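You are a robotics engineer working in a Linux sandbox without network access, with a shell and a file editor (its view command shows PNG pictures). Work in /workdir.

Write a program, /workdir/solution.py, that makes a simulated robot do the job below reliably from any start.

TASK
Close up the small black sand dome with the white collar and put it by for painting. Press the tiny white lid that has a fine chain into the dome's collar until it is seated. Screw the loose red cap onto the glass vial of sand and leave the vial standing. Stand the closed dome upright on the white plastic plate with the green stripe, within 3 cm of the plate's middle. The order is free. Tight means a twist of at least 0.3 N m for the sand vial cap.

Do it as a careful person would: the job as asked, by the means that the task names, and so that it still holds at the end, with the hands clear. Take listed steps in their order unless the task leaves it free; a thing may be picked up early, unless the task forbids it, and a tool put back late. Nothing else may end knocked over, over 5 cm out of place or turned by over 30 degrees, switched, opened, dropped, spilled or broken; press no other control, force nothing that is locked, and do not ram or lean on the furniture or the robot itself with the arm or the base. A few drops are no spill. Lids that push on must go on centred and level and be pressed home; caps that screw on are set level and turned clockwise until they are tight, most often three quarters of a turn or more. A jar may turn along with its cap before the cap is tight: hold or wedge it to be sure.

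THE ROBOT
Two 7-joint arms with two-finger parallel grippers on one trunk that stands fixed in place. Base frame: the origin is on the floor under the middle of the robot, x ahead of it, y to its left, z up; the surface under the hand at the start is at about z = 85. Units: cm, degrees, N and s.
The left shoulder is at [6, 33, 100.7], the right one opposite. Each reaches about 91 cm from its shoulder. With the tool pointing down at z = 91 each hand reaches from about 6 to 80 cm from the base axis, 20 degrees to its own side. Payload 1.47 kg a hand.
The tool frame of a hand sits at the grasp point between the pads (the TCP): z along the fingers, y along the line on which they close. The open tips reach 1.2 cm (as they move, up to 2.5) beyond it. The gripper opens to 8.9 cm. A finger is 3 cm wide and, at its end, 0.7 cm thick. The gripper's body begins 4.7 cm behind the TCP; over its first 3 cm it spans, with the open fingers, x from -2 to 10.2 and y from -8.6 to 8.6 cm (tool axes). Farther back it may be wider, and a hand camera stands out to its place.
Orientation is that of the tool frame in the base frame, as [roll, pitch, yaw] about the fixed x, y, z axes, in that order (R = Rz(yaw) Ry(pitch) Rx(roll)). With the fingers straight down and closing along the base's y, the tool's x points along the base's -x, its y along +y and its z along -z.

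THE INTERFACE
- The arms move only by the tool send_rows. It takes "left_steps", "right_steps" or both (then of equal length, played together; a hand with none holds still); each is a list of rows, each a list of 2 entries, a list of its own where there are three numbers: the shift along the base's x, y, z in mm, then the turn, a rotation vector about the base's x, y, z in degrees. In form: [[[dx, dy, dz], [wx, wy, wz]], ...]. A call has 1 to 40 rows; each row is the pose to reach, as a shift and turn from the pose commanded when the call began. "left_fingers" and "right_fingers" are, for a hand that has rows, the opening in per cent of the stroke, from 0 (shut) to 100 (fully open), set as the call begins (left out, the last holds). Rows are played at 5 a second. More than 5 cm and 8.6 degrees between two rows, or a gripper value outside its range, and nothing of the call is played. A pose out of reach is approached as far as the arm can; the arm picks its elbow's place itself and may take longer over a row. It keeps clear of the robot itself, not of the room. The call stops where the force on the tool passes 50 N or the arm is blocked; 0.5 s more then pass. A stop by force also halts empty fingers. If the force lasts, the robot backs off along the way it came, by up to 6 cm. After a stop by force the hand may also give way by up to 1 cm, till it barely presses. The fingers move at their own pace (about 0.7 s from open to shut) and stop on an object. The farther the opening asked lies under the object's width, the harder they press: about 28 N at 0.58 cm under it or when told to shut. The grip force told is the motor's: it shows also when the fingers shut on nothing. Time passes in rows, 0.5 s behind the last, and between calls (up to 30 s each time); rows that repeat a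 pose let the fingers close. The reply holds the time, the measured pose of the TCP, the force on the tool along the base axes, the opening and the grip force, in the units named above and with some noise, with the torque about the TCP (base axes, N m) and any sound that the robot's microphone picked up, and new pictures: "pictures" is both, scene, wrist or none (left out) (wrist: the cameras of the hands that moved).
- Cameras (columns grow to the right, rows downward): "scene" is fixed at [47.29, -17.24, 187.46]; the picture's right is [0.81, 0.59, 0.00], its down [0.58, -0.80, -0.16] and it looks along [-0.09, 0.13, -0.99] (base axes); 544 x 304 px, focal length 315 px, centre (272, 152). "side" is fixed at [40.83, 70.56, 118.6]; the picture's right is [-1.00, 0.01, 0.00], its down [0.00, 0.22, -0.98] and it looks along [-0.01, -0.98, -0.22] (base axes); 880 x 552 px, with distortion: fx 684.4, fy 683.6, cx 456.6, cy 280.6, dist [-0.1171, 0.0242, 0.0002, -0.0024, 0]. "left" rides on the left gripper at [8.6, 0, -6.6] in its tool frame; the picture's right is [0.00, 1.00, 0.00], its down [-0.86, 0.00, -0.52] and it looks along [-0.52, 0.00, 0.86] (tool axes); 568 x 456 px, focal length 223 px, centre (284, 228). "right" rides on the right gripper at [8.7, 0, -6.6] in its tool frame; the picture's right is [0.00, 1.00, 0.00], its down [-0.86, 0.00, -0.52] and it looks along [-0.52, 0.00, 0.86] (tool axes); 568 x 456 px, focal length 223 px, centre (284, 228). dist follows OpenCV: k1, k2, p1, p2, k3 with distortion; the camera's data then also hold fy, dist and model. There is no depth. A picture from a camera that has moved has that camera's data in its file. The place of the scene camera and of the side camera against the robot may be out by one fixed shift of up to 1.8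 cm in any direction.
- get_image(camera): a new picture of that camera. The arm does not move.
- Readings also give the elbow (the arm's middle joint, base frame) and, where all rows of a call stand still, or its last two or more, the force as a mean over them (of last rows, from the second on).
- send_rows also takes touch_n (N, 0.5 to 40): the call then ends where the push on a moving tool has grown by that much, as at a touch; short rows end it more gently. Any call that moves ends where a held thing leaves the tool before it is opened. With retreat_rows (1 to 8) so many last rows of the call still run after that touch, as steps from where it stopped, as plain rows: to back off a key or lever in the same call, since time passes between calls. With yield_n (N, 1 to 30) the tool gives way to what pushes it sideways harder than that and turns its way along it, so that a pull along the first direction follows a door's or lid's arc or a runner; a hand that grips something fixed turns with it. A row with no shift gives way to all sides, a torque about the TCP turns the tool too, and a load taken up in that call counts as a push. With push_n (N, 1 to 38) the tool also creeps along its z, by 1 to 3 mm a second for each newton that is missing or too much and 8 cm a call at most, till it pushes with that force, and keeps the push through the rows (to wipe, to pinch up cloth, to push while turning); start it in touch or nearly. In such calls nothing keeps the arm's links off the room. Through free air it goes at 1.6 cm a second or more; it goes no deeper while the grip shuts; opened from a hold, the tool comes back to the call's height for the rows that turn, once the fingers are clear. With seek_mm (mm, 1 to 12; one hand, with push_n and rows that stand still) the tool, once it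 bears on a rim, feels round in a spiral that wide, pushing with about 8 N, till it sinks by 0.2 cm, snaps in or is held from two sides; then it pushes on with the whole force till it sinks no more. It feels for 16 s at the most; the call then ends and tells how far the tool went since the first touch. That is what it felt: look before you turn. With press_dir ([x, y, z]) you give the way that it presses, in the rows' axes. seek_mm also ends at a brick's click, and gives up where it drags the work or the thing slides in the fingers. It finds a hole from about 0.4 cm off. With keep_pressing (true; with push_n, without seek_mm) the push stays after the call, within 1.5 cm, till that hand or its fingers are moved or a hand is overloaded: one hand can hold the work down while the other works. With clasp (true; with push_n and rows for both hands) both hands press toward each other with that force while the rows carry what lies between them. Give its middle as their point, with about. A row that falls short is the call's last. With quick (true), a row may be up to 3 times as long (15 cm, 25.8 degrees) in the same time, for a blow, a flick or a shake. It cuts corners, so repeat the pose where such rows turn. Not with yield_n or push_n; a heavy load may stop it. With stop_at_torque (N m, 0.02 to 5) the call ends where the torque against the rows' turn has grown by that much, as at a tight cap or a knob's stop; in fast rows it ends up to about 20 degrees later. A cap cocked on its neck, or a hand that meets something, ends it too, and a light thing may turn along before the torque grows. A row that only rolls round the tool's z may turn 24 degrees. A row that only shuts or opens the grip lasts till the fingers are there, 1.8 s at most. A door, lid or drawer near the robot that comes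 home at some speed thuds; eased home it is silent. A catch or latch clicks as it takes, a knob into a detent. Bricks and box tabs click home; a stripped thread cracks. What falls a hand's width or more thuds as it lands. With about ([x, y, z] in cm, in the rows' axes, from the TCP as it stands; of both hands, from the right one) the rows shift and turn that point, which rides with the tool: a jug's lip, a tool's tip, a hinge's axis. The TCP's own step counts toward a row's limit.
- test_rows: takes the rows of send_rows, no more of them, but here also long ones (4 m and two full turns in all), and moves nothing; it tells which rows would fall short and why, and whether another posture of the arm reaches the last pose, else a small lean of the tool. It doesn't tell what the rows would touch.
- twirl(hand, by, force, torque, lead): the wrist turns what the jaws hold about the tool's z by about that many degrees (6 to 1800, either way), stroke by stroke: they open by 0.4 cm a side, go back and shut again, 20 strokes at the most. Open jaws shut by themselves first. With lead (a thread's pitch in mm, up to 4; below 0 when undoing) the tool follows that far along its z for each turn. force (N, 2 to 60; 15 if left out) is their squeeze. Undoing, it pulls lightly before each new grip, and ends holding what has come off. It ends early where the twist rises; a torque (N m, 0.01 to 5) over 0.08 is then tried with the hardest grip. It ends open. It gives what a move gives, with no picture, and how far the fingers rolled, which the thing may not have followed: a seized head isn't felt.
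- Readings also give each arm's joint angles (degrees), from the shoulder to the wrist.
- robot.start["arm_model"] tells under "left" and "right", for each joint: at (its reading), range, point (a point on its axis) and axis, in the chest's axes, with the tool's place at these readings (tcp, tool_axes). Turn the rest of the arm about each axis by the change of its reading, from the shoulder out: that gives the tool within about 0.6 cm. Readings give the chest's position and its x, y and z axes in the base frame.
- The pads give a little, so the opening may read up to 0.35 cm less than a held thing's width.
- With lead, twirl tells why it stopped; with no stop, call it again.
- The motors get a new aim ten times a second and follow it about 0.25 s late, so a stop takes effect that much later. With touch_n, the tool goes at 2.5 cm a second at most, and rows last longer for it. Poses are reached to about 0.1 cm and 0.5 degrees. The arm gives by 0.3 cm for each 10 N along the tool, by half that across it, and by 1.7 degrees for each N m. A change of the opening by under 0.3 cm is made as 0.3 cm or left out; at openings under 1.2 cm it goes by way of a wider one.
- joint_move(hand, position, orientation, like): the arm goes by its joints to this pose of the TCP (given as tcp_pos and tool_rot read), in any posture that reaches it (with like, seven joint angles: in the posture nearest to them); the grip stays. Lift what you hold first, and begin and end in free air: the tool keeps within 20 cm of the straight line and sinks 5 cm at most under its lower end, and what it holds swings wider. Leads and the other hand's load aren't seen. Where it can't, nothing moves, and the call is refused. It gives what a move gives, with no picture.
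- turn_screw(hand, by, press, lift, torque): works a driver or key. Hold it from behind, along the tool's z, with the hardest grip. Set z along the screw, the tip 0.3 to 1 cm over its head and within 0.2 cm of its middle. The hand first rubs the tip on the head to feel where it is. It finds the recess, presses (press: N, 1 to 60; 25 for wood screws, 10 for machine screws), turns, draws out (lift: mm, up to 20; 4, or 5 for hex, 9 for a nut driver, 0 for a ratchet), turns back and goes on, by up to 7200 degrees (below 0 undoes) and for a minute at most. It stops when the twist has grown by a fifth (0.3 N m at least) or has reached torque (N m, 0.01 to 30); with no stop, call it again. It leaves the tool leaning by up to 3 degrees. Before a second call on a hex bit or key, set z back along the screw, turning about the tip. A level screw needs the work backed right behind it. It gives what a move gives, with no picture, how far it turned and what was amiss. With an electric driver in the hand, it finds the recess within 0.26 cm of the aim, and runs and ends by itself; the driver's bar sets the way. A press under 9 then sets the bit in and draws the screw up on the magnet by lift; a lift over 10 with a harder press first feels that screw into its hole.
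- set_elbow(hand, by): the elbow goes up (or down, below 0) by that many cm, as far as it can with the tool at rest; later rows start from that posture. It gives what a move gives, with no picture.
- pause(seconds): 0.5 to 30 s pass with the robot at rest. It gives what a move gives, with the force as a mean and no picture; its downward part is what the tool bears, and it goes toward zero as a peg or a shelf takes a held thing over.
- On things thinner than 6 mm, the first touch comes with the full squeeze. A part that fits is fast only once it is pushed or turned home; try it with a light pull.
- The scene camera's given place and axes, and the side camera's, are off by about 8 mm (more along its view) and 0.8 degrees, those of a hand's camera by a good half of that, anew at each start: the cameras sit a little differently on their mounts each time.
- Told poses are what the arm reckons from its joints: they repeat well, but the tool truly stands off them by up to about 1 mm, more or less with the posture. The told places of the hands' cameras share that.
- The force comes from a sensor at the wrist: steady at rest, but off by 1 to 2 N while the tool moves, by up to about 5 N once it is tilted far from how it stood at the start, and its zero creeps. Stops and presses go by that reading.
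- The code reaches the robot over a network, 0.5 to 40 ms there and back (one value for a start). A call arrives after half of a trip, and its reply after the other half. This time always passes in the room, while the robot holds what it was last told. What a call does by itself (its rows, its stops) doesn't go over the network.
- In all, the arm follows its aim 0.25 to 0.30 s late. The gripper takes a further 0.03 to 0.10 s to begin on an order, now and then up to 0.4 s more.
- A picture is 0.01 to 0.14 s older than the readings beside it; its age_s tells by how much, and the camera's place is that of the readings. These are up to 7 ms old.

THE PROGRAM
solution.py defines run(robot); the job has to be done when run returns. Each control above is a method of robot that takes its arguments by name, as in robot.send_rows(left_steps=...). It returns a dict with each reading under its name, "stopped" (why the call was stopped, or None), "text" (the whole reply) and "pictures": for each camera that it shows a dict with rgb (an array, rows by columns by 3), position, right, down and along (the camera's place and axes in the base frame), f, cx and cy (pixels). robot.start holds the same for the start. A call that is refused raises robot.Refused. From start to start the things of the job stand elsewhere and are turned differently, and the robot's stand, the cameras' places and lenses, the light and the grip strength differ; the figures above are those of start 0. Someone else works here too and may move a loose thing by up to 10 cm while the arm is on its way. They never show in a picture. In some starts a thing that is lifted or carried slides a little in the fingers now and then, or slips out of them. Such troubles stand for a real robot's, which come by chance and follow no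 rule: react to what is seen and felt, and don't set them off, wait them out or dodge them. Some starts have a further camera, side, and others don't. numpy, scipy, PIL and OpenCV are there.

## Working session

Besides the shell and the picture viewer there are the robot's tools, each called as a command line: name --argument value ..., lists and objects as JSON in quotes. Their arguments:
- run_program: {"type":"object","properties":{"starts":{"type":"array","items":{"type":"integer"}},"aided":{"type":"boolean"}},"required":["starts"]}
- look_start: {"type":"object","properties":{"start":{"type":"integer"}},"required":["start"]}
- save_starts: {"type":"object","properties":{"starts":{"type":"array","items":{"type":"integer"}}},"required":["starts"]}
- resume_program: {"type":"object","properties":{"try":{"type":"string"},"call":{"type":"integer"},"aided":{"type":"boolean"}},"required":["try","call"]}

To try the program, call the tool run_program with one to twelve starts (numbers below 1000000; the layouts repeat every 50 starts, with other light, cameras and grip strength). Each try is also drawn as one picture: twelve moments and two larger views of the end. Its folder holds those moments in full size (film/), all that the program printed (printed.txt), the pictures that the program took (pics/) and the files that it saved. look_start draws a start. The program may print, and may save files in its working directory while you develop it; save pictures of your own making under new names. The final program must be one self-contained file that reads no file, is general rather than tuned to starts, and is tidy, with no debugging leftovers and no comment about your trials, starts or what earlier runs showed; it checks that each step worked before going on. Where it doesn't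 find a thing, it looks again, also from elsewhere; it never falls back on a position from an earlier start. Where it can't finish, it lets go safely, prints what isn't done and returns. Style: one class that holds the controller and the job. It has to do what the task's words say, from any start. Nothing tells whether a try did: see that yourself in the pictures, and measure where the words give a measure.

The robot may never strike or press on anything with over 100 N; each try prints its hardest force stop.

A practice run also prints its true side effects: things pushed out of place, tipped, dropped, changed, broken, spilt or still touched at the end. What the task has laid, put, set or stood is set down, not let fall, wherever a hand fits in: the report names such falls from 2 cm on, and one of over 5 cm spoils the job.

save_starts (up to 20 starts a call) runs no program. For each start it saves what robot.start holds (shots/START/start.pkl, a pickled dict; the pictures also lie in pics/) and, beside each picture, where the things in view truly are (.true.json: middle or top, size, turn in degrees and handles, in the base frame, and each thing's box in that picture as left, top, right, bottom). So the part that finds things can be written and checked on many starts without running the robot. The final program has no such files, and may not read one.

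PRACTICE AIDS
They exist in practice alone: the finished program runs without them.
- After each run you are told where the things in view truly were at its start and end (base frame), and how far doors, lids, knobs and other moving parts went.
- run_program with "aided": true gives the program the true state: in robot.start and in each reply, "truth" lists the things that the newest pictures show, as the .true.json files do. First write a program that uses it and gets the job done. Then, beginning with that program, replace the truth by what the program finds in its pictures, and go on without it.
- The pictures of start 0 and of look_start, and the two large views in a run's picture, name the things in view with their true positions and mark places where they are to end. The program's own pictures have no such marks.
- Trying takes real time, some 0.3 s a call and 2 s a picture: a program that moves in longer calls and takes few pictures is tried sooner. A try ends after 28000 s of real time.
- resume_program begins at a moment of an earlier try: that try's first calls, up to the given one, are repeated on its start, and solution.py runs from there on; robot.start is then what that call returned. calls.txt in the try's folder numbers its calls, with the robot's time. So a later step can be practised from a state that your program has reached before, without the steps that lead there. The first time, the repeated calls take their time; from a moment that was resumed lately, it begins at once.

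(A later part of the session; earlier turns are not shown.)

```bash
cd /workdir; cat src/2_eyes.py src/3_relief.py src/3b_room.py
```

```text
    # ---- pictures and the cameras' mounts ----

    def look(self, hand):
        return self.take_in(hand, self.robot.get_image(camera=hand)["pictures"][hand])

    def take_in(self, hand, picture):
        u, _, v = np.linalg.svd(np.column_stack([picture["right"], picture["down"], picture["along"]]))
        view = SimpleNamespace(
            hand=hand, rgb=np.asarray(picture["rgb"], np.float32), told=(np.array(picture["position"], float), u @ v),
            lens=np.array([[picture["f"], 0, picture["cx"] - 0.5], [0, picture["f"], picture["cy"] - 0.5], [0, 0, 1]]),
            tool=self.pose(hand), gap=self.gap(hand))
        view.log = np.log(view.rgb + 12)
        view.grey = view.log.mean(2)
        view.free = self.free_pixels(view)
        return view

    def free_pixels(self, view):
        """Where the gripper does not hide the scene."""
        mask = np.ones(view.grey.shape, np.uint8)
        place, axes = view.tool
        for box in gripper_boxes(view.gap)[:14]:
            corners = np.array(list(itertools.product(*box))) @ axes.T + place
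            cv2.fillConvexPoly(mask, cv2.convexHull(self.project(view, corners).round().astype(np.int32)), 0)
        mask[int(len(mask) * 0.86):] = 0
        margin = 9 if self.mount[view.hand].any() else 41
        return cv2.erode(mask, np.ones((margin, margin), np.uint8))

    def camera(self, view, mount=None):
        """The camera's place and axes, corrected for how it sits on its mount."""
        mount = self.mount[view.hand] if mount is None else mount
        place, axes = view.told
        return place + axes @ mount[:3], axes @ Rotation.from_rotvec(mount[3:6]).as_matrix()

    def project(self, view, points):
        place, axes = self.camera(view)
        seen = (np.asarray(points) - place) @ (view.lens @ axes.T).T
        return seen[..., :2] / np.maximum(seen[..., 2:], 0.5)

    def plane(self, view, z):
        """The homography from (x, y) on the level plane at z to the view's pixels."""
        place, axes = self.camera(view)
        return view.lens @ axes.T @ np.column_stack([[1, 0, 0], [0, 1, 0], z * UP - place])

    def flatten(self, view, image, z, grid, outside=0, how=cv2.INTER_LINEAR):
        """An image of the view, drawn onto a grid (corner, cell, shape) on the level plane at z."""
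        (x, y), cell, shape = grid
        onto = self.plane(view, z) @ [[0, cell, x], [cell, 0, y], [0, 0, 1]]
        flat = cv2.warpPerspective(image, onto, shape[::-1], flags=how | cv2.WARP_INVERSE_MAP, borderValue=[outside] * 4)
        flat[np.add.outer(onto[2, 1] * np.arange(shape[0]), onto[2, 0] * np.arange(shape[1])) + onto[2, 2] < 1] = outside
        return flat

    @staticmethod
    def grain(grey, size=2.0):
        """The fine texture of an image, with its contrast evened out."""
        fine = grey - cv2.GaussianBlur(grey, (0, 0), size)
        return fine / np.sqrt(cv2.GaussianBlur(fine * fine, (0, 0), size * 1.5) + 0.004 ** 2)

    def match_table(self, one, two, coarse):
        """Rays, in each camera's axes, to the same patches of the table top."""
        places = [self.camera(view)[0] for view in (one, two)]
        cell = coarse * (max(places[0][2], places[1][2]) - self.table) / one.lens[0, 0]
        size = int(520 / coarse)
        corner = (places[0] + places[1])[:2] / 2 - cell * size / 2
        grid, flats, shared = (corner, cell, (size, size)), [], 1
        for view, place in zip((one, two), places):
            blur = 0.8 * cell * view.lens[0, 0] / (place[2] - self.table)
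            flat = self.flatten(view, cv2.GaussianBlur(view.grey, (0, 0), blur), self.table, grid)
            flats.append(np.uint8(np.clip(128 + 45 * self.grain(flat, 3.0), 0, 255)))
            shared = shared & self.flatten(view, view.free, self.table, grid)
        spots = np.argwhere(cv2.erode(shared, np.ones((25, 25), np.uint8))[::10, ::10])[:, ::-1].astype(np.float32) * 10
        if len(spots) < 10:
            return None
        ahead = cv2.calcOpticalFlowPyrLK(*flats, spots, None, winSize=(25, 25), maxLevel=1)[0]
        back, _, error = cv2.calcOpticalFlowPyrLK(*flats[::-1], ahead, None, winSize=(25, 25), maxLevel=1)
        good = (np.linalg.norm(back - spots, axis=1) < 0.3) & (error[:, 0] < 32)
        rays = []
        for view, found in ((one, spots), (two, ahead)):
            place, axes = self.camera(view)
            points = np.column_stack([corner + found[good, ::-1] * cell, np.full(good.sum(), self.table)])
            rays.append((points - place) @ axes)
        return one, two, *rays, cell

    def calibrate(self, views, rounds=(1,)):
        """Fit one hand's camera mount and the table's height so that the views agree on the table top."""
        hand = views[0].hand

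        def misses(values):
            found = [values[:6] / [3, 3, 3, 0.03, 0.03, 0.03]]
            for one, two, rays1, rays2, cell in matches:
                spots = []
                for view, rays in ((one, rays1), (two, rays2)):
                    place, axes = self.camera(view, values)
                    rays = rays @ axes.T
                    spots.append(place + rays * ((values[6] - place[2]) / rays[:, 2:]))
                found.append((spots[0] - spots[1])[:, :2].ravel() / cell)
            return np.concatenate(found)

        for coarse in rounds:
            matches = [self.match_table(one, two, coarse) for one, two in itertools.combinations(views, 2)]
            matches = self.matches[hand] + [match for match in matches if match]
            values = np.append(self.mount[hand], self.table)
            for scale in (1, 0.25):
                values = least_squares(misses, values, loss="cauchy", f_scale=scale,
                                       x_scale=[1, 1, 1, 0.03, 0.03, 0.03, 1]).x
            self.mount[hand], self.table = values[:6], values[6]
        self.matches[hand] = matches
        return abs(misses(values))

    # ---- the relief of the table ----

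    def sweep(self, views):
        """Give each view the height of what its pixels show, by trying level planes against the other views."""
        rows, columns = views[0].grey.shape
        marks = []
        for view in views:
            soft = cv2.GaussianBlur(view.log, (0, 0), 0.7)
            grey = soft.mean(2)
            marks.append(np.dstack([0.5 * self.grain(grey), 2 * (grey - np.median(grey[view.free > 0])),
                                    4 * (soft[..., 0] - soft[..., 2]), 9 * (1 - view.free)]).astype(np.float32))
        for view, own in zip(views, marks):
            room = self.camera(view)[0][2] - self.table
            levels = self.table + room * (1 - 1 / np.append(np.arange(0.995, 1.09, 0.005), 1.09 * 1.012 ** np.arange(75)))
            best, view.heights = np.full((2, rows, columns), 1.3, np.float32)
            view.heights[:] = np.nan
            for z in levels:
                first, second = np.full((2, rows, columns), 3, np.float32)
                back = np.linalg.inv(self.plane(view, z))
                for other, theirs in zip(views, marks):
                    if other is not view:
                        moved = cv2.warpPerspective(theirs, self.plane(other, z) @ back, (columns, rows),
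                                                    flags=cv2.INTER_LINEAR | cv2.WARP_INVERSE_MAP, borderValue=[9] * 4)
                        cost = cv2.blur(np.minimum(cv2.transform(cv2.absdiff(moved, own), np.ones((1, 4))), 2), (7, 7))
                        first, second = np.minimum(first, cost), np.minimum(second, np.maximum(first, cost))
                cost = (first + second) / 2 + 0.04 * (z > self.table + 1.8)
                better = (cost < best) & (view.free > 0)
                best[better], view.heights[better] = cost[better], z
            view.heights = cv2.medianBlur(np.nan_to_num(view.heights), 5)
            view.heights[view.heights == 0] = np.nan

    def fuse(self, views, low, high):
        """Redraw the relief between two corners from swept views, wherever enough of them see it."""
        first, last = (np.clip(self.cell(corner), 0, self.relief.shape) for corner in (low, high))
        window = np.s_[first[0]:last[0], first[1]:last[1]]
        grid = (AREA[0] + first * CELL, CELL, tuple(last - first))
        relief, sure = np.zeros(grid[2], np.float32), np.zeros(grid[2], bool)
        for height in np.arange(0, 19, 0.15):
            z = self.table + height
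            below = z - np.array([self.flatten(view, view.heights, z, grid, np.nan, cv2.INTER_NEAREST) for view in views])
            slack = 0.2 + 0.03 * height
            hits, free = (abs(below) < slack).sum(0), (below > slack).sum(0)
            solid = (hits >= 2) & (hits > 2 * free) & ((free == 0) | (height < 6) | (hits >= 4))
            relief[solid] = height - np.where(abs(below) < slack, below, 0).sum(0)[solid] / hits[solid]
            sure |= solid
        self.relief[window][sure] = relief[sure]
        self.known[window] |= sure

    @staticmethod
    def cell(point):
        return np.round((np.asarray(point)[..., :2] - AREA[0]) / CELL).astype(int)

    def map_room(self, without=None, floor=0.0):
        """Work out, level by level, how far each cell is from whatever stands there, but for one thing."""
        relief = cv2.morphologyEx(self.relief, cv2.MORPH_OPEN, np.ones((2, 2), np.uint8))
        relief = cv2.morphologyEx(relief, cv2.MORPH_CLOSE, np.ones((5, 5), np.uint8))
        spots = AREA[0] + np.stack(np.indices(relief.shape), axis=-1) * CELL
        for name, (radius, height) in BULK.items():
            if name in self.places:
                away = np.linalg.norm(spots - self.places[name][:2], axis=2)
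                relief[away < radius + 0.6] = 0
                relief[away < radius] = 0 if name == without else height
        self.room = []
        for height in np.arange(0, 22, RISE):
            solid = np.uint8(relief > max(height - RISE, floor + 0.4))
            self.room.append(np.minimum(cv2.distanceTransform(1 - solid, cv2.DIST_L2, 5), 50)
                             - cv2.distanceTransform(solid, cv2.DIST_L2, 3).clip(0, 50))
        self.room = np.array(self.room) * np.float32(CELL)

    @staticmethod
    def skin(boxes):
        """Points over the faces of boxes."""
        points = []
        for box in boxes:
            pitch = 0.35 if np.ptp(box, axis=1).prod() < 25 else 0.9
            block = np.stack(np.meshgrid(*[np.linspace(*span, int(np.ptp(span) / pitch) + 2) for span in box]), axis=-1)
            face = np.ones(block.shape[:3], bool)
            face[1:-1, 1:-1, 1:-1] = False
            points.append(block[face])
        return np.vstack(points)

    def leeway(self, points):
        """How far each point is, sideways, from the nearest obstacle."""
        index = np.column_stack([(points[:, 2] - self.table) / RISE, (points[:, :2] - AREA[0]) / CELL])
        return ndimage.map_coordinates(self.room, index.T, order=1, mode="nearest")

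    def clearance(self, skin, poses):
        return min(self.leeway(skin @ attitude(angles).T + place).min() for place, angles in poses)

    def travel(self, hand, place, angles, gap=None, step=4.5):
        """Go to a pose in free air: up, across and down, no higher than the things on the way demand."""
        start, first = self.aim[hand]
        skin = self.skin(gripper_boxes(max(self.gap(hand), gap or 0)))
        if self.load[hand] is not None:
            skin = np.vstack([skin, self.load[hand]])
        count = int(max(np.linalg.norm(place - start) / 1.5, np.linalg.norm(angles - first) / 8)) + 2
        for z in np.arange(min(start[2], place[2]), self.table + 29):
            ends = [np.append(end[:2], max(end[2], z)) for end in (start, place)]
            way = list(zip(np.linspace(*ends, count) - UP, np.linspace(first, angles, count)))
            if self.clearance(skin, way) > min(1.5, self.clearance(skin, [way[0], way[-1]]) - 0.1) > 0:
                break
        else:
            ends = [np.append(end[:2], max(end[2], self.table + 28)) for end in (start, place)]
        if ends[0][2] > start[2]:
            self.move(hand, ends[0], step=step, hold=0)
        self.move(hand, ends[1], angles, gap, step=step)
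        if ends[1][2] > place[2]:
            self.move(hand, place, step=step)
```

```bash
cd /workdir; cat src/4_find.py src/5_fit.py; cat dev/off.py dev/view.py
```

```text
    # ---- finding the things ----

    def likeness(self, view, stuff):
        """How much each pixel looks like this stuff, from 0 to 1."""
        def ramp(values, no, yes):
            return np.clip((values - no) / (yes - no), 0, 1)

        red, green, blue = cv2.split(view.log)
        wood = (view.free > 0) & (red - blue > 0.3)
        warm, light = red - blue - np.median((red - blue)[wood]) + 0.58, view.grey - np.median(view.grey[wood])
        if stuff == "black":
            return ramp(light, -0.5, -1.3)
        if stuff == "red":
            return ramp(red - green, 0.3, 0.65)
        if stuff == "green":
            return ramp(green - red, 0.0, 0.08) * ramp(green - blue, 0.08, 0.2)
        white = ramp(abs(warm), 0.5, 0.15) * ramp(light, -0.7, -0.1)
        if stuff == "white":
            return white
        if stuff == "small white":
            height = np.nan_to_num(view.heights) - np.float32(self.table)
            return white * ramp(height, 0.7, 1.1) * ramp(height, 2.6, 2.1)
        around = [cv2.medianBlur(np.uint8(np.clip(image * 80 + 128, 0, 255)), 71) / np.float32(80) - 1.6
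                  for image in (light, warm)]
        return (ramp(np.maximum((around[0] - light) / 0.3, (around[1] - warm) / 0.15), 0.15, 1)
                * ramp(light, -1.3, -0.9) * ramp(warm, 0.1, 0.25) * ramp(red - green, 0.45, 0.3))

    def section(self, views, stuff, height):
        """How much the views agree that this stuff fills each cell at this height."""
        grid = (AREA[0], CELL, self.relief.shape)
        seen = np.sort([self.flatten(view, np.where(view.free, self.likeness(view, stuff), np.float32(np.nan)),
                                     self.table + height, grid, np.nan) for view in views], axis=0)
        count = (~np.isnan(seen)).sum(0)
        lower = np.arange(len(views))[:, None, None] < (count + 1) // 2
        return np.where(count >= 2, np.where(lower, seen, 0).sum(0) / np.maximum((count + 1) // 2, 1), 0).astype(np.float32)

    @staticmethod
    def band(image, inner, outer):
        """The mean over a ring round each cell."""
        reach = np.arange(-int(outer / CELL), int(outer / CELL) + 1) * CELL
        radius = np.hypot(*np.meshgrid(reach, reach))
        ring = np.float32((radius >= inner) & (radius <= outer))
        return cv2.filter2D(image, -1, ring / ring.sum())

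    def spot(self, views, name):
        """Places where the thing may be, with their merit, the best first."""
        def blob(stuff, height, inner, outer):
            cut = self.section(views, stuff, height)
            return self.band(cut, 0, inner) - self.band(cut, outer, outer * 1.4)

        if name == "dome":
            merit = np.minimum(blob("black", 2.0, 2.0, 2.9) * 1.5, self.band(self.section(views, "white", 4.4), 0.6, 0.9) * 1.5)
        elif name == "cap":
            merit = blob("red", 0.8, 1.2, 1.9)
        elif name == "vial":
            merit = (blob("sand", 1.0, 1.3, 2.0) + blob("sand", 3.0, 1.3, 2.0) + blob("sand", 5.0, 1.3, 2.0)) / 3
        elif name == "plate":
            merit = np.minimum(self.band(self.section(views, "green", 0.4), 0, 0.8),
                               self.band(self.section(views, "white", 0.4), 0, 2.5) * 2.5)
        else:
            merit = np.maximum(blob("small white", 1.0, 0.5, 1.1), blob("small white", 1.4, 0.5, 1.1))
        peaks = np.argwhere((merit == ndimage.maximum_filter(merit, 15)) & (merit > 0.15))
        return sorted(((merit[tuple(peak)], AREA[0] + peak * CELL) for peak in peaks), key=lambda found: -found[0])

    # ---- fitting shapes to the pictures ----

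    @staticmethod
    def sample(image, pixels):
        pixels = np.float32(pixels).reshape(len(pixels), -1, 2)
        return cv2.remap(image, pixels[..., 0], pixels[..., 1], cv2.INTER_LINEAR)

    def outline(self, view, shape, centres, axes):
        """For each pose of a turned shape: its middle in the view, points round its outline and their normals."""
        one = unit(np.cross(axes, [0.31, 0.23, 0.11]))
        turn = heading(np.arange(0, 360, 15))[:, :2]
        rim = np.einsum("tk,knd->ntd", turn, np.array([one, np.cross(axes, one)]))
        rims = np.concatenate([(centres + axes * height)[:, None] + rim * radius for height, radius in shape], axis=1)
        pixels = self.project(view, rims)
        middle = pixels.mean(1, keepdims=True)
        ways = heading(np.arange(0, 360, 7.5))[:, :2]
        reach = ((pixels - middle) @ ways.T).max(1)[:, None] / np.maximum(ways @ ways.T, 1e-3)
        return middle, middle + reach.min(2)[..., None] * ways, ways[reach.argmin(2)]

    def judge(self, views, shape, stuff):
        """A function that tells, for each view, how well poses (x, y, z, bearing, tilt) fit the edges in it."""
        images = []
        for view in views:
            red, _, blue = cv2.split(view.log)
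            colour = view.log[..., 0] - view.log[..., 1] if stuff == "red" else red - blue
            like = np.ones_like(red) if stuff is None else self.likeness(view, stuff)
            images.append(cv2.GaussianBlur(np.dstack([view.grey, 1.5 * colour, like, np.float32(view.free)]), (0, 0), 0.6))

        def merits(poses):
            found = []
            for view, image in zip(views, images):
                middle, rim, normals = self.outline(view, shape, poses[:, :3], heading(poses[:, 3], poses[:, 4]))
                near, far, inside = (self.sample(image, pixels) for pixels in
                                     (rim - 0.8 * normals, rim + 0.8 * normals, rim - 2.0 * normals))
                edge = np.sqrt(np.linalg.norm(near[..., :2] - far[..., :2], axis=2) + 0.02) - 0.15
                found.append((edge * inside[..., 2] * far[..., 3] - 0.15 * (1 - inside[..., 2])).mean(1))
            return np.array(found)

        return merits

    def climb(self, merits, guess, spread, rounds=22):
        """The best pose near a guess, by random search, with its merit."""
        kept, merit = np.empty((0, len(guess))), np.empty(0)
        for k in range(rounds):
            seeds = kept[self.random.integers(len(kept), size=80)] if k else np.tile(guess, (240, 1))
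            tries = seeds + self.random.normal(size=seeds.shape) * spread * 0.84 ** k
            kept, merit = np.vstack([kept, tries]), np.append(merit, merits(tries).mean(0))
            best = np.argsort(-merit)[:12]
            kept, merit = kept[best], merit[best]
        return kept.mean(0), merit[0]

"offline harness: a Job without a robot"
import sys,glob,pickle,time; sys.path.insert(0,'/workdir/dev')
from view import sheet,load
def build(parts):
    src=''
    for p in parts:
        src+=open(f'/workdir/src/{p}.py').read()
        if p=='0_head' and '1_arms' not in parts: src+='''class Job:
    def __init__(self,robot):
        self.robot=robot; self.state=robot.start; self.views={h:[] for h in SIDE}; self.matches={h:[] for h in SIDE}; self.mount={h:np.zeros(6) for h in SIDE}; self.table=85.; self.random=np.random.default_rng(0)
    def pose(self,hand): return np.array(self.state[hand+'_tcp_pos'],float),Rotation.from_euler('xyz',self.state[hand+'_tool_rot'],degrees=True).as_matrix()
    def gap(self,hand): return self.state[hand+'_finger_gap']
'''
    open('/tmp/built.py','w').write(src); g={}; exec(compile(src,'/tmp/built.py','exec'),g); return g
class R: pass
def job(G,d):
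    r=R(); r.start=pickle.load(open(d+'/start.pkl','rb')); r.Refused=Exception; J=G['Job'](r); J.dir=d; J.V={}
    return J
def feed(J,names):
    out=[]
    for n in names:
        p,t,L=load(J.dir,n); h='right' if n[0] in 'rcv' else 'left'; J.state=L; J.V[n]=J.take_in(h,p); out.append(J.V[n])
    return out
STARTS=[0,1,3,5,12,14,17,26]
import numpy as np,cv2
def prep(G,s,d='027'):
    J=job(G,f'/workdir/runs/{d}_start{s}'); J.mount,J.table=pickle.load(open(J.dir+'/mount.pkl','rb')); J.T=pickle.load(open(J.dir+'/T.pkl','rb'))
    J.relief=np.zeros(J.cell(G['AREA'][1]),np.float32); J.known=J.relief>0
    return J
def show(J):
    im=cv2.applyColorMap((np.sqrt(np.clip(J.relief/16,0,1))*255).astype(np.uint8),cv2.COLORMAP_TURBO)[...,::-1].copy(); im[~J.known]=128
    return im[::-1,::-1].copy()
def cr(J,v,X,half,out=200,curves=()):
    X=np.asarray(X,float); u,w=J.project(v,X); place,axes=J.camera(v); z=(X-place)@axes[:,2]; k=out/(2*half*v.lens[0,0]/z)
    im=cv2.warpAffine(v.rgb,np.array([[k,0,out/2-k*u],[0,k,out/2-k*w]]),(out,out),flags=cv2.INTER_CUBIC).clip(0,255).astype(np.uint8)
    for n,c in enumerate(curves):
        for q in (J.project(v,np.atleast_2d(c))-[u,w])*k+out/2: cv2.circle(im,tuple((q*16).round().astype(int)),12,[(255,0,0),(0,255,0),(0,128,255),(255,255,0),(255,0,255)][n%5],-1,cv2.LINE_AA,4)
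    return im
def rims(J,G,shape,pose):
    from view import circ
    a=G['heading'](pose[3],pose[4]); return [np.vstack([circ(pose[:3]+a*h,a,r,24) for h,r in shape])]
np.set_printoptions(precision=2,suppress=True,linewidth=200)
import sys,pickle,numpy as np,cv2
from PIL import Image
def proj(p,X):
    d=np.asarray(X,float)-p['position']; z=d@p['along']
    return np.stack([p['cx']+p['f']*(d@p['right'])/z,p['cy']+p['f']*(d@p['down'])/z],-1)
def crop(p,X,half=40,out=480):
    u,v=proj(p,X); k=out/(2*half)
    M=np.array([[k,0,out/2-k*u],[0,k,out/2-k*v]])
    return cv2.warpAffine(p['rgb'],M,(out,out),flags=cv2.INTER_CUBIC)
def sheet(ims,cols,path='/tmp/a.png'):
    h=max(i.shape[0] for i in ims); w=max(i.shape[1] for i in ims)
    rows=-(-len(ims)//cols); W=np.zeros((rows*h,cols*w,3),np.uint8)
    for k,i in enumerate(ims):
        if i.ndim==2: i=np.dstack([i]*3)
        W[k//cols*h:k//cols*h+i.shape[0],k%cols*w:k%cols*w+i.shape[1]]=i
    Image.fromarray(W).save(path)
def load(d,n): return pickle.load(open(f'{d}/{n}.pkl','rb'))
def circ(c,a,r,n=48):
    a=np.asarray(a,float);a=a/np.linalg.norm(a);e=np.cross(a,[1,0.1,0.2]);e/=np.linalg.norm(e);f=np.cross(a,e)
    t=np.linspace(0,2*np.pi,n)[:,None]; return np.asarray(c)+r*(np.cos(t)*e+np.sin(t)*f)
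def over(p,X,curves,halfcm=2.,out=480,cols=None,gamma=1):
    z=(np.asarray(X)-p['position'])@p['along']; half=halfcm*p['f']/z
    u,v=proj(p,X); k=out/(2*half)
    M=np.array([[k,0,out/2-k*(u-.5)],[0,k,out/2-k*(v-.5)]])
    im=cv2.warpAffine(p['rgb'],M,(out,out),flags=cv2.INTER_CUBIC)
    if gamma!=1: im=(255*(im/255.)**gamma).astype(np.uint8)
    for n,c in enumerate(curves):
        q=(proj(p,np.atleast_2d(c))-[u,v])*k+out/2
        col=[(255,0,0),(0,255,0),(0,128,255),(255,255,0),(255,0,255),(0,255,255)][n%6]
        if len(q)==1: cv2.circle(im,tuple(q[0].round().astype(int)),2,col,-1)
        else:
            for w in q: cv2.circle(im,tuple((w*16).round().astype(int)),14,col,-1,cv2.LINE_AA,4)
    return im
def ortho(p,x0,x1,y0,y1,z,k=20,grid=5):
    X,Y=np.meshgrid(np.arange(x1,x0,-1/k),np.arange(y1,y0,-1/k),indexing='ij')
    uv=(proj(p,np.stack([X,Y,np.full_like(X,z)],-1))-.5).astype(np.float32)
    im=cv2.remap(p['rgb'],uv[...,0],uv[...,1],cv2.INTER_CUBIC)
    if grid:
        for a in np.arange(np.ceil(x0/grid)*grid,x1,grid):
            for b in np.arange(np.ceil(y0/grid)*grid,y1,grid):
                q=(int((y1-b)*k),int((x1-a)*k)); cv2.circle(im,q,2,(255,0,0),-1)
                if a%10==0 and b%10==0: cv2.putText(im,f'{a:.0f},{b:.0f}',q,0,.4,(0,0,255),1)
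    return im
from scipy.spatial.transform import Rotation as Rot
def tipz(gap): return 1.2+np.sqrt(5.5**2-((gap-1.8)/2)**2)-4.2
def pose(L,h='left'): return np.array(L[h+'_tcp_pos']),Rot.from_euler('xyz',L[h+'_tool_rot'],degrees=True).as_matrix()
def pads(L,h='left'):
    T,R=pose(L,h);g=L[h+'_finger_gap'];t=tipz(g)-.15
    return [np.array([[u,s*(g/2),t] for u in np.linspace(-1.5,1.5,16)]+[[u,s*g/2,t-w] for u in(-1.5,1.5) for w in np.linspace(0,3,16)])@R.T+T for s in(-1,1)]
```

```bash
cd /workdir; cat dev/lib.py; cat dev/e22.py; cat dev/lay.py; ls runs | tail -40; cat dev/geo.py
```

```text
import numpy as np, pickle, json
from scipy.spatial.transform import Rotation as Rot
Z=np.array([0,0,1.])
def unit(v):
    v=np.asarray(v,float); return v/np.linalg.norm(v)
def att(a):
    yaw,lean,roll=(list(a)+[0,0])[:3]
    return Rot.from_euler('ZYX',[yaw,-lean,roll],degrees=True).as_matrix()@np.diag([-1.,1,-1])
def head(yaw): return -np.array([np.cos(np.radians(yaw)),np.sin(np.radians(yaw)),0])
def tipz(gap): return np.sqrt(5.5**2-((gap-1.8)/2)**2)-3
def tr(r,*names):
    for t in r.get('truth') or []:
        if any(n in t['name'] for n in names): print('    ',t['name'],t['centre'],*[t[k] for k in ('yaw','tilt') if k in t])
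def get(r,n):
    for t in r.get('truth') or []:
        if n==t['name']: return t
class B:
    def __init__(s,robot,yaws=None):
        s.r=robot; s.last=robot.start; s.n=0; s.cmd={}
        for h in ('left','right'):
            q7=s.last[h+'_joint angles'][6]; y=(q7+150)*(1 if h=='left' else -1)
            s.cmd[h]=(None,np.array([y,0,0.])); s.sync(h)
    def pose(s,h):
        return np.array(s.last[h+'_tcp_pos'],float), Rot.from_euler('xyz',s.last[h+'_tool_rot'],degrees=True).as_matrix()
    def sync(s,h):
        p,R=s.pose(h); a=Rot.from_matrix(R@np.diag([-1.,1,-1])).as_euler('ZYX',degrees=True)*[1,-1,1]
        a[0]+=360*np.round((s.cmd[h][1][0]-a[0])/360); s.cmd[h]=(p,a)
    def move(s,h,p=None,a=None,gap=None,step=4.,ang=8.,hold=1,**kw):
        p0,a0=s.cmd[h]; p=p0 if p is None else np.asarray(p,float)
        a=a0 if a is None else np.array((list(np.atleast_1d(a))+[0,0])[:3],float)
        n=int(max(1,np.ceil(np.linalg.norm(p-p0)/step),np.ceil(np.linalg.norm(a-a0)/ang)))
        way=[(p0+(p-p0)*k/n,a0+(a-a0)*k/n) for k in range(1,n+1)]+[(p,a)]*hold
        if gap is not None: kw[h+'_fingers']=float(np.clip(gap/8.89*100,0,100))
        m=int(min(40,160/max(1e-6,np.linalg.norm(a-a0)/n)))
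        for i in range(0,len(way),m):
            q0,b0=s.cmd[h]; part=way[i:i+m]
            rows=[[((q-q0)*10).tolist(),Rot.from_matrix(att(b)@att(b0).T).as_rotvec(degrees=True).tolist()] for q,b in part]
            s.last=L=s.r.send_rows(**{h+'_steps':rows},**kw); s.cmd[h]=part[-1]
            if L['stopped']: break
        P,R=s.pose(h); err=np.linalg.norm(P-p); ea=np.degrees(Rot.from_matrix(R@att(a).T).magnitude())
        if L['stopped'] or kw.get('push_n') or ((err>.25 or ea>1.5) and np.linalg.norm(L[h+'_contact_force'])<4):
            s.sync(h)
            if not kw.get('push_n') and 'as was asked' not in (L['stopped'] or ''): print('SHORT',h,p.round(1),a,P,round(ea,1),L['stopped'])
        if L.get('heard'): print('heard',L['heard'])
        return L
    def shot(s,cam,name=None):
        r=s.r.get_image(camera=cam); p=r['pictures'][cam]
        pickle.dump((p,r.get('truth'),{k:v for k,v in s.last.items() if k not in('pictures',)}),open(f'{name or s.n}.pkl','wb')); s.n+=1
        return r
    def say(s,h,j=False):
        r=s.last; print('  ',h,r[h+'_tcp_pos'],r[h+'_tool_rot'],'F',r[h+'_contact_force'],'T',r[h+'_ft_torque'],'gap',r[h+'_finger_gap'],r[h+'_finger_force'],(r[h+'_joint angles'],r[h+'_elbow']) if j else '',(r['stopped'] or '')[:70])
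def run(robot):
    b=B(robot); log=[]
    def rec(h,n):
        L=b.last; p,R=b.pose(h); log.append((h,n,L[h+'_tcp_pos'],L[h+'_joint angles'],L[h+'_elbow'],L['clock']))
    def go(h,p,a,n,**k):
        b.move(h,p,a,step=4.8,ang=8.4,**k); rec(h,f'{n} {np.round(p).astype(int)} {a}')
    def jm(h,p,a,q3=0):
        s=1 if h=='left' else -1; a=(list(np.atleast_1d(a))+[0,0])[:3]
        az=np.degrees(np.arctan2(33-s*p[1],p[0]-6))
        like=[az,10,q3,100,0,90,float(np.clip(s*a[0]-180+az*0+30,-170,170))]
        try:
            b.last=robot.joint_move(hand=h,position=[float(v) for v in p],orientation=Rot.from_matrix(att(a)).as_euler('xyz',degrees=True).tolist(),like=like)
            b.cmd[h]=(np.array(p,float),np.array(a,float)); rec(h,f'JM {p} {a}')
        except robot.Refused as e: log.append((h,'refused '+str(e)[:150]))
    go('right',[30,-42,115],-30,'park')
    h='left'
    for v,Ys in (((32,10),(30,60,90,130)),((46,18),(45,90,140)),((34,-18),(60,100,140)),((56,-30),(100,130,160)),((58,7),(60,110,160))):
        for Y in Ys:
            jm(h,[42,15,112],90)
            a=(Y,-75); T=np.r_[v,88.2+8]-att(a)@[0,0,1.6]
            go(h,T+Z*8,a,'pre'); go(h,T,a,'hold'); go(h,T+Z*12,a,'up'); go(h,[42,15,112],90,'back')
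    jm(h,[30,42,115],30)
    h='right'
    for v in ((58,7),(46,18),(32,10),(34,-18),(56,-30)):
        jm(h,[45,-20,108],-150)
        go(h,[51,-23,96],-150,'cap'); go(h,[*v,97],-150,'vial')
        for k in range(3):
            go(h,[*v,96],-230,'tw'); go(h,[*v,96],-150,'tw')
        go(h,[*v,108],-150,'up')
    pickle.dump(log,open('log.pkl','wb'))
import json,glob,numpy as np
def layout(s):
    th={}
    for f in glob.glob(f'/workdir/shots/{s}/pics/*.true.json'):
        for t in json.load(open(f))['things']:
            if 'centre' in t: th[t['name']]=np.array(t['centre'])
    return th
if __name__=='__main__':
  for s in range(30):
    t=layout(s); v,d,p,c=[t[k][:2] for k in('sand vial','sand dome','styrene plate','sand vial cap')]
    L=lambda q:int(np.hypot(*(q-[6,33]))); R=lambda q:int(np.hypot(*(q-[6,-33])))
    print(s,'v',v.round().astype(int),L(v),R(v),'d',d.round().astype(int),L(d),R(d),'p',p.round().astype(int),L(p),R(p),'c',L(c),R(c),'vd',int(np.hypot(*(v-d))))
003_start11
004_start0
005_start11
006_start11
007_start11
008_start11
009_start11
010_start11
011_start11
012_start11
013_start11
014_start11
015_start11
016_start11
017_start11
018_start11
019_start11
020_start11
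021_start11
022_start11
023_start11
024_start11
025_start11
026_start11
027_start0
027_start1
027_start12
027_start14
027_start17
027_start26
027_start3
027_start5
028_start14
import numpy as np
from scipy.spatial.transform import Rotation as Rot
def box(x0,x1,y0,y1,z0,z1,s=.25):
    g=[np.linspace(a,b,max(2,int(np.ceil(abs(b-a)/s))+1)) for a,b in((x0,x1),(y0,y1),(z0,z1))]
    P=np.stack(np.meshgrid(*g,indexing='ij'),-1); m=np.ones(P.shape[:3],bool); m[1:-1,1:-1,1:-1]=False
    return P[m]
def tipz(gap): return 1.2+np.sqrt(5.5**2-((gap-1.8)/2)**2)-4.2
def hand(gap):
    g=gap/2;t=tipz(gap)
    f=[box(-1.5,1.5,g,g+.7,t-3.8,t),box(-.8,.8,g+.7,g+1.35,t-4.5,t-1.0),box(-1.4,1.4,g+.3,g+1.8,t-6.5,t-3.8,.4)]
    for k in np.linspace(0,1,12): f.append(box(-.6,.6,g+1.5+3.6*k,g+1.6+3.6*k,t-4.7-1.9*k,t-5.7-1.9*k,.4))
    f=np.vstack(f); f=np.vstack([f,f*[1,-1,1]])
    return np.vstack([f,box(-2.3,2.3,-5.1,5.1,-8,-4.6,.5),box(-3.7,3.7,-5,5,-17,-8,.7),box(-5.6,-3.3,-1.7,1.7,-12,-8.3,.5),box(7.4,11,-1.3,1.3,-10,-6.4,.5)])
def rev(P,c,prof):
    h=P[:,2]-85;r=np.hypot(P[:,0]-c[0],P[:,1]-c[1]);pr=np.array(prof)
    hs=np.linspace(pr[0,0],pr[-1,0],60);rs=np.interp(hs,pr[:,0],pr[:,1])
    return np.min(np.hypot(np.maximum(r[:,None]-rs,0),h[:,None]-hs),1)
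def clear(P):
    return [rev(P,(72.2,18.7),[(0,1.5),(3.1,1.5),(4,.95),(5.3,.9),(5.4,.75),(8.7,.38)]).min(),
      rev(P,(69.3,10.4),[(0,3),(3,3),(5,2.8),(6.5,2.2),(7.4,.6),(8.5,.6)]).min()]
def floor(P):
    n=np.array([np.cos(np.radians(52)),np.sin(np.radians(52))])
    on=((P[:,:2]-[64.7,13.5])@n)<5.3
    return (P[:,2]-np.where(on,85.4,85)).min()
```

View /workdir/start0/pics/000_scene.png

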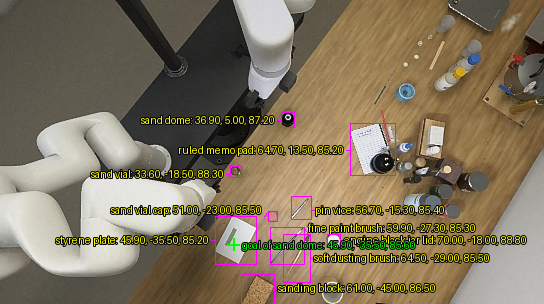

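```bash
cd /workdir; for i in 9 10 11 12 13 14; do echo "## e$i"; cat dev/e$i.py; done
```

```text
## e9
def run(robot):
    b=B(robot); R=down(90); Z=np.array([0,0,1.])
    b.move('left',[39.88,-3.2,92.15],R,step=.2)
    b.last=brief(robot.send_rows(left_steps=[STILL]*5,push_n=10,seek_mm=3),'left'); r=b.shot('left'); tr(r,'dome lid','sand dome')
    b.cmd['left']=b.pose('left')
    b.move('left',None,None,fingers=pc(2.2),hold=4); brief(b.last,'left'); r=b.shot('left'); tr(r,'dome lid','sand dome')
    H=np.array(get(r,'sand dome')['centre'])+Z*2.2
    b.move('left',H+Z*4.5,R,step=1); tr(b.shot('left'),'dome lid','sand dome')
    b.move('left',H+[0,0,2.42+1.6],down(90),fingers=0,hold=3); 
    b.move('left',H+[0,0,2.42-.3],down(90),step=.08,touch_n=2); brief(b.last,'left'); tr(b.shot('left'),'dome lid','sand dome')
    p,R=b.pose('left')
    for k in range(1,9):
        b.last=brief(robot.send_rows(left_steps=[[[0,0,-2],[0,0,0]]]*3),'left')
    b.move('left',p+[0,0,5],R,step=1); tr(b.shot('left'),'dome lid','sand dome')
## e10
def run(robot):
    b=B(robot); R=down(90); Z=np.array([0,0,1.])
    C=np.array([39.4,-3.4,0])
    b.move('left',C+Z*94,R,fingers=pc(2.4),hold=4)
    b.move('left',C+Z*92.18,R,step=.5,hold=2)
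    b.move('left',None,None,fingers=pc(1.0),hold=5); brief(b.last,'left')
    b.move('left',C+Z*92.6,R,step=.5); r=b.shot('left'); tr(r,'dome lid','sand dome')
    E=np.array([.56,0,2.8]); e=R[:,0]; n=R[:,1]
    def at(p,al):
        Q=R@ry(-al); return p-Q@E,Q
    for lat,s0 in ((0,.3),(.15,.3),(-.15,.3),(.22,.4),(-.22,.2)):
        H=np.array(get(r,'sand dome')['centre']); H[2]=89.38
        q=H+e*(.56-s0)+n*lat
        b.move('left',*at(q+Z*.3,18),step=.5,ang=4,hold=2)
        b.move('left',*at(q-Z*.3,18),step=.05,touch_n=1,hold=0)
        p,Q=b.pose('left'); z=(p+Q@E)[2]; q[2]=z
        print('lat',lat,s0,'touch depth',round(89.38-z,2))
        path(b,'left',[at(q+e*.55*k-Z*.04*k,18) for k in np.linspace(.1,1,10)]); q=q+e*.55-Z*.04
        brief(b.last,'left'); r=b.shot('left'); tr(r,'dome lid','sand dome')
        path(b,'left',[at(q+e*.15*k,18*(1-k)) for k in np.linspace(.1,1,10)]); q=q+e*.15
        brief(b.last,'left')
        b.move('left',*at(q-Z*.5,0),step=.05,touch_n=2,hold=0)
        p,Q=b.pose('left'); print('depth',round(89.38-(p+Q@E)[2],2)); r=b.shot('left'); tr(r,'dome lid','sand dome')
        b.move('left',p+Z*.9,R,step=.1); r=b.shot('left'); tr(r,'dome lid','sand dome')
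## e11
def run(robot):
    b=B(robot); R=down(90); Z=np.array([0,0,1.])
    C=np.array([39.4,-3.4,0])
    b.move('left',C+Z*94,R,fingers=pc(2.4),hold=4)
    b.move('left',C+Z*92.18,R,step=.5,hold=2)
    b.move('left',None,None,fingers=pc(.7),hold=5); brief(b.last,'left')
    b.move('left',C+Z*92.6,R,step=.5); r=b.shot('left'); tr(r,'dome lid','sand dome')
    e=R[:,0]; n=R[:,1]
    for sg,al,s0,lat in ((1,12,.2,0),(-1,12,.2,0),(1,12,.2,.1),(1,12,.35,.1),(1,22,.3,.05),(-1,22,.3,.05)):
        E=np.array([.56*sg,0,2.8])
        def at(p,al):
            Q=R@ry(-al*sg); return p-Q@E,Q
        H=np.array([39.8,-3.1,89.38])
        q=H+e*sg*(.56-s0)+n*lat
        b.move('left',*at(q+Z*.4,al),step=.5,ang=4,hold=2)
        out=[]
        for d in np.arange(-.12,.3,.04):
            b.move('left',*at(q-Z*d,al),hold=1); p,Q=b.pose('left'); F=b.last['left_contact_force']
            out.append((round(89.38-(p+Q@E)[2],2),F[2]))
            if F[2]>2: break
        print(sg,al,s0,lat,(p+Q@E-H).round(2),[(float(a),c) for a,c in out],F)
        r=b.shot('left'); tr(r,'dome lid','sand dome')
        b.move('left',*at(q+Z*.4,al),step=.5,ang=4)
## e12
def run(robot):
    b=B(robot); R=down(90); Z=np.array([0,0,1.])
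    C=np.array([39.4,-3.4,0])
    b.move('left',C+Z*94,R,fingers=pc(2.4),hold=4)
    b.move('left',C+Z*92.18,R,step=.5,hold=2)
    b.move('left',None,None,fingers=pc(.7),hold=5); brief(b.last,'left')
    b.move('left',C+Z*92.6,R,step=.5); r=b.shot('left'); tr(r,'dome lid','sand dome')
    e=R[:,0]; n=R[:,1]
    for sg,al,s0,lat in ((1,12,.35,.1),(1,12,.2,.1),(1,12,.2,0),(1,6,.2,.05),(-1,12,.35,.05),(1,12,.35,.1),(1,0,.2,0)):
        E=np.array([.56*sg,0,2.8])
        def at(p,al):
            Q=R@ry(-al*sg); return p-Q@E,Q
        H=np.array([39.8,-3.1,89.38])
        q=H+e*sg*(.56-s0)+n*lat
        b.move('left',*at(q+Z*.4,al),step=.5,ang=4,hold=2)
        out=[]
        for d in np.arange(-.2,.5,.1):
            b.move('left',*at(q-Z*d,al),hold=3); p,Q=b.pose('left'); F=b.last['left_contact_force']
            out.append((round(89.38-(p+Q@E)[2],2),F[2]))
            if F[2]>4.5: break
        print(sg,al,s0,lat,(p+Q@E-H).round(2),[(float(a),c) for a,c in out],F,b.last['left_ft_torque'])
        r=b.shot('left'); tr(r,'dome lid','sand dome'); b.shot('side')
        b.move('left',*at(q+Z*.4,al),step=.5,ang=4)
## e13
def run(robot):
    b=B(robot); R=down(90); Z=np.array([0,0,1.])
    P=np.array([39.4,-3.4,96])
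    b.move('left',P,R,hold=4)
    for ax in range(3):
        o=[]
        for k in range(14):
            b.move('left',P+np.eye(3)[ax]*.025*k,R,hold=2); o.append(round(b.pose('left')[0][ax]-P[ax],2))
        print(ax,[float(a) for a in o])
    o=[]
    b.move('left',P,R,hold=4)
    for k in range(12):
        b.move('left',P,rx(.25*k)@R,hold=2); o.append(b.last['left_tool_rot'][1])
    print(o)
    o=[]
    for k in range(12):
        b.move('left',P+[.025*k,0,1],R,hold=0);b.move('left',P+[.025*k,0,0],R,step=.2,hold=2); o.append((b.pose('left')[0]-P).round(2).tolist())
    print(o)
    o=[]
    for k in range(8):
        b.last=robot.send_rows(left_steps=[[[0,0,0],[0,0,0]]]*3); o.append((b.pose('left')[0]-P).round(2).tolist())
    print(o)
## e14
def run(robot):
    b=B(robot); R=down(90); Z=np.array([0,0,1.])
    C=np.array([39.4,-3.4,0])
    b.move('left',C+Z*94,R,fingers=pc(2.4),hold=4)
    b.move('left',C+Z*92.18,R,step=.5,hold=2)
    b.move('left',None,None,fingers=pc(.7),hold=5); brief(b.last,'left')
    b.move('left',C+Z*92.6,R,step=.5); r=b.shot('left'); tr(r,'dome lid','sand dome')
    H=np.array([39.77,-3.14,92.17])
    pts=sorted([(a,c) for a in np.arange(-.15,.16,.05) for c in np.arange(-.15,.16,.05)],key=lambda q:-np.hypot(*q))[12:]
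    for a,c in pts:
        q=H+[a,c,0]
        b.move('left',q+Z*.45,R,step=.3,hold=0)
        b.move('left',q-Z*.15,R,step=.15,hold=1); p,Q=b.pose('left'); E=p+Q@[0,0,2.8]; F=b.last['left_contact_force']
        print(round(a,2),round(c,2),(E-H)[:2].round(2),round(92.17-p[2],2),F[2],end=' | ')
        if 92.17-p[2]>.09 and F[2]<1.5:
            print('IN'); tr(b.shot('left'),'dome lid','sand dome'); break
        b.move('left',q+Z*.45,R,step=.3,hold=0)
    b.move('left',q-Z*.3,R,step=.15,hold=1); brief(b.last,'left')
    b.move('left',None,None,fingers=pc(2.2),hold=4); brief(b.last,'left'); r=b.shot('left'); tr(r,'dome lid','sand dome')
    b.move('left',q+Z*3,R,step=1); tr(b.shot('left'),'dome lid','sand dome')
    b.move('left',q+Z*1.5,R,fingers=0,hold=3); 
    b.move('left',q-Z*.6,R,step=.08,touch_n=2); brief(b.last,'left'); tr(b.shot('left'),'dome lid','sand dome')
    p,R=b.pose('left')
    for k in range(1,9):
        b.last=brief(robot.send_rows(left_steps=[[[0,0,-2],[0,0,0]]]*3),'left')
    b.cmd['left']=(p-Z*1.6,R)
    b.move('left',p+[0,0,3],R,step=1); tr(b.shot('left'),'dome lid','sand dome')
```

```bash
cd /workdir; for i in 17 18 19 20; do echo "## e$i"; cat dev/e$i.py; done; python3 dev/lay.py
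```

```text
## e17
def run(robot):
    b=B(robot); h='right'; g='left'
    b.move(g,[35,35,115],90)
    C=np.array([51,-23,85.]); V=np.array([47.6,-8.1,85.])
    Y=90
    b.move(h,C+Z*12,Y-360+40,gap=4.5); b.say(h,1)
    for k in range(3):
        t=get(b.shot(h),'sand vial cap'); C[:2]=t['centre'][:2]
        b.move(h,C+Z*6,gap=4.5); b.move(h,C+Z*2.6,step=3,hold=2)
        b.move(h,gap=2.5,hold=4); b.say(h)
        b.move(h,C+Z*12,step=2)
        if b.last['right_finger_force']>5: break
        b.move(h,C+Z*12,gap=4.5)
    a=(Y,-75); R=att(a); T=V+Z*3.2-R@[0,0,1.6]; u=head(Y)
    b.move(g,T-u*8+Z*15,a,gap=4.5); b.shot(g); b.say(g,1)
    b.move(g,T-u*4,a,step=3)
    b.move(g,T,a,step=1)
    b.move(g,gap=3.2,hold=3); b.move(g,gap=0,hold=4); b.say(g,1); tr(b.shot(g),'vial')
    b.move(h,V+Z*12,step=3,hold=2); tr(b.shot(h),'vial'); b.shot(g)
    for dx,dy in ((.4,0),(.3,0),(.2,0),(0,.3),(0,.2),(0,-.2),(-.2,0),(0,0)):
        b.move(h,V+[dx,dy,9.7],step=1)
        b.move(h,V+[dx,dy,8],step=.1,touch_n=3); b.say(h); tr(b.shot(g),'vial')
        if dx or dy: b.move(h,V+[dx,dy,9.7],step=1)
## e18
def run(robot):
    b=B(robot); h='right'; g='left'
    C=np.array([51,-23,85.]); V=np.array([47.6,-8.1,85.])
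    for gap in (2.5,2.5,0,0):
        b.move(h,gap=gap,hold=4); b.say(h)
        for z in (4,6,8,11):
            b.move(h,C+Z*z,step=2); b.say(h); tr(b.shot(h),'vial cap')
        if b.last['right_finger_gap']<2: return
        b.move(h,C+Z*2.75,step=2,hold=2); b.move(h,gap=4.5,hold=3)
## e19
def run(robot):
    b=B(robot); h='right'; g='left'
    p=b.pose(h)[0]; Y=-270
    b.move(h,gap=0,hold=3); b.say(h)
    for k in range(9):
        b.move(h,None,Y-40,ang=6,hold=2,stop_at_torque=.34,push_n=4); b.say(h); b.say(g); tr(b.shot(g),'vial')
        if b.last['stopped']: break
        b.move(h,gap=3.8,hold=2)
        b.move(h,None,Y+40); b.move(h,gap=0,hold=3)
    for k in range(3):
        b.last=robot.pause(seconds=1); b.say(h); b.say(g)
    for k in range(6):
        b.move(h,None,b.cmd[h][1]-[1,0,0],hold=2); b.say(h); b.say(g); tr(b.shot(g),'vial')
## e20
def run(robot):
    b=B(robot); g='left'
    b.move('right',[30,-42,115],-30)
    F=np.array([68.6,16.5,86.1])
    b.move(g,[50,16,112],20,gap=8.9); r=b.shot(g)
    b.move(g,[62,16,110],60); r=b.shot(g)
    for t in r['truth']:
        if t['centre'][0]>60 and 'size' in t: print(t['name'],t['centre'],t['size'],end=';')
    for y,d in ((20,4),(90,4),(150,4),(210,6)):
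        b.move(g,np.r_[F[:2],97]-head(y)*d,y); b.shot(g)
    Y=87
    T=F+head(Y)*.9
    b.move(g,np.r_[T[:2],97],Y,gap=2.3); b.shot(g)
    b.move(g,np.r_[T[:2],91],step=2,touch_n=3); b.shot(g); b.say(g)
    b.move(g,np.r_[T[:2],87.5],step=.15,touch_n=2); b.shot(g); b.say(g)
    b.move(g,b.cmd[g][0]+Z*.12); b.move(g,gap=1.1,hold=4); b.say(g); tr(b.shot(g),'chain')
    z=b.cmd[g][0][2]
    b.move(g,np.r_[T[:2],z+2.5],step=.5); b.say(g); tr(b.shot(g),'chain')
    S=np.array([47,6,85.])
    b.move(g,[60,16,z+2.5],step=1.5);b.move(g,S+Z*5,120,step=1.5); b.say(g); tr(b.shot(g),'chain')
    b.move(g,S+Z*2.3,step=.15,touch_n=2); b.say(g); tr(b.shot(g),'chain')
    b.move(g,gap=2.3,hold=3); tr(b.shot(g),'chain')
    b.move(g,S+Z*6,step=1); b.move(g,gap=8.9,hold=3); tr(b.shot(g),'chain')
    b.move(g,S+Z*6,60); tr(b.shot(g),'chain')
    b.move(g,S+Z*6,180); tr(b.shot(g),'chain')
0 v [ 34 -18] 58 31 d [37  5] 41 48 p [ 46 -36] 79 39 c 71 46 vd 23
1 v [ 50 -14] 64 47 d [56 12] 54 67 p [42  6] 45 52 c 67 53 vd 26
2 v [48 -5] 56 50 d [37  7] 40 50 p [ 46 -32] 76 40 c 71 46 vd 15
3 v [38  4] 43 49 d [53  8] 52 62 p [41 -6] 52 43 c 67 53 vd 14
4 v [ 43 -22] 66 38 d [55  8] 54 64 p [44 -6] 54 47 c 71 52 vd 32
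5 v [ 51 -13] 64 49 d [57 -6] 64 57 p [ 44 -28] 71 38 c 75 50 vd 9
6 v [42  2] 47 49 d [52  5] 54 59 p [36 14] 34 55 c 64 49 vd 10
7 v [48  6] 49 56 d [46 -2] 53 51 p [ 48 -21] 68 43 c 71 52 vd 7
8 v [45  1] 50 52 d [38  0] 46 46 p [ 34 -26] 65 28 c 71 46 vd 7
9 v [ 52 -18] 68 48 d [39  7] 41 52 p [ 46 -34] 77 40 c 71 46 vd 28
10 v [ 53 -13] 65 51 d [49  5] 51 57 p [ 50 -32] 78 44 c 75 50 vd 17
11 v [48 -8] 58 48 d [40 -3] 49 44 p [ 37 -29] 69 30 c 71 46 vd 9
12 v [44  2] 48 51 d [38 14] 37 57 p [ 36 -10] 52 37 c 64 49 vd 13
13 v [ 39 -18] 60 36 d [44 -2] 51 48 p [ 41 -29] 70 34 c 68 47 vd 16
14 v [ 34 -19] 59 31 d [31  1] 40 42 p [ 36 -12] 54 36 c 68 41 vd 20
15 v [54 -2] 59 57 d [45 -1] 51 50 p [ 42 -34] 76 36 c 71 52 vd 9
16 v [51 13] 49 64 d [42 -5] 52 45 p [ 39 -17] 60 36 c 71 46 vd 20
17 v [58  7] 58 65 d [45  7] 46 55 p [ 44 -18] 63 40 c 75 50 vd 13
18 v [ 56 -30] 80 50 d [40  7] 42 52 p [ 44 -34] 76 37 c 75 50 vd 40
19 v [46 18] 42 64 d [41  9] 42 55 p [42 -8] 54 43 c 68 47 vd 9
20 v [ 50 -31] 77 44 d [44 -1] 50 49 p [ 40 -38] 78 34 c 71 46 vd 30
21 v [ 51 -18] 68 47 d [44  6] 46 54 p [ 35 -20] 60 31 c 64 49 vd 24
22 v [ 43 -22] 66 38 d [ 45 -12] 59 44 p [37  1] 44 46 c 71 46 vd 10
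23 v [ 52 -28] 75 46 d [37 11] 37 53 p [ 37 -12] 54 37 c 68 47 vd 41
24 v [32  8] 35 48 d [48  8] 48 58 p [ 48 -24] 70 42 c 64 49 vd 16
25 v [48 13] 46 62 d [46  2] 50 53 p [ 35 -28] 67 29 c 71 46 vd 11
26 v [32 10] 34 50 d [34  0] 43 43 p [ 34 -23] 62 29 c 64 42 vd 11
27 v [57  8] 57 65 d [ 52 -12] 63 50 p [41 -7] 53 43 c 75 50 vd 20
28 v [ 40 -18] 60 36 d [45  8] 46 56 p [36  9] 38 51 c 64 49 vd 26
29 v [ 48 -21] 68 44 d [56 11] 54 66 p [42 12] 42 57 c 67 53 vd 32
```

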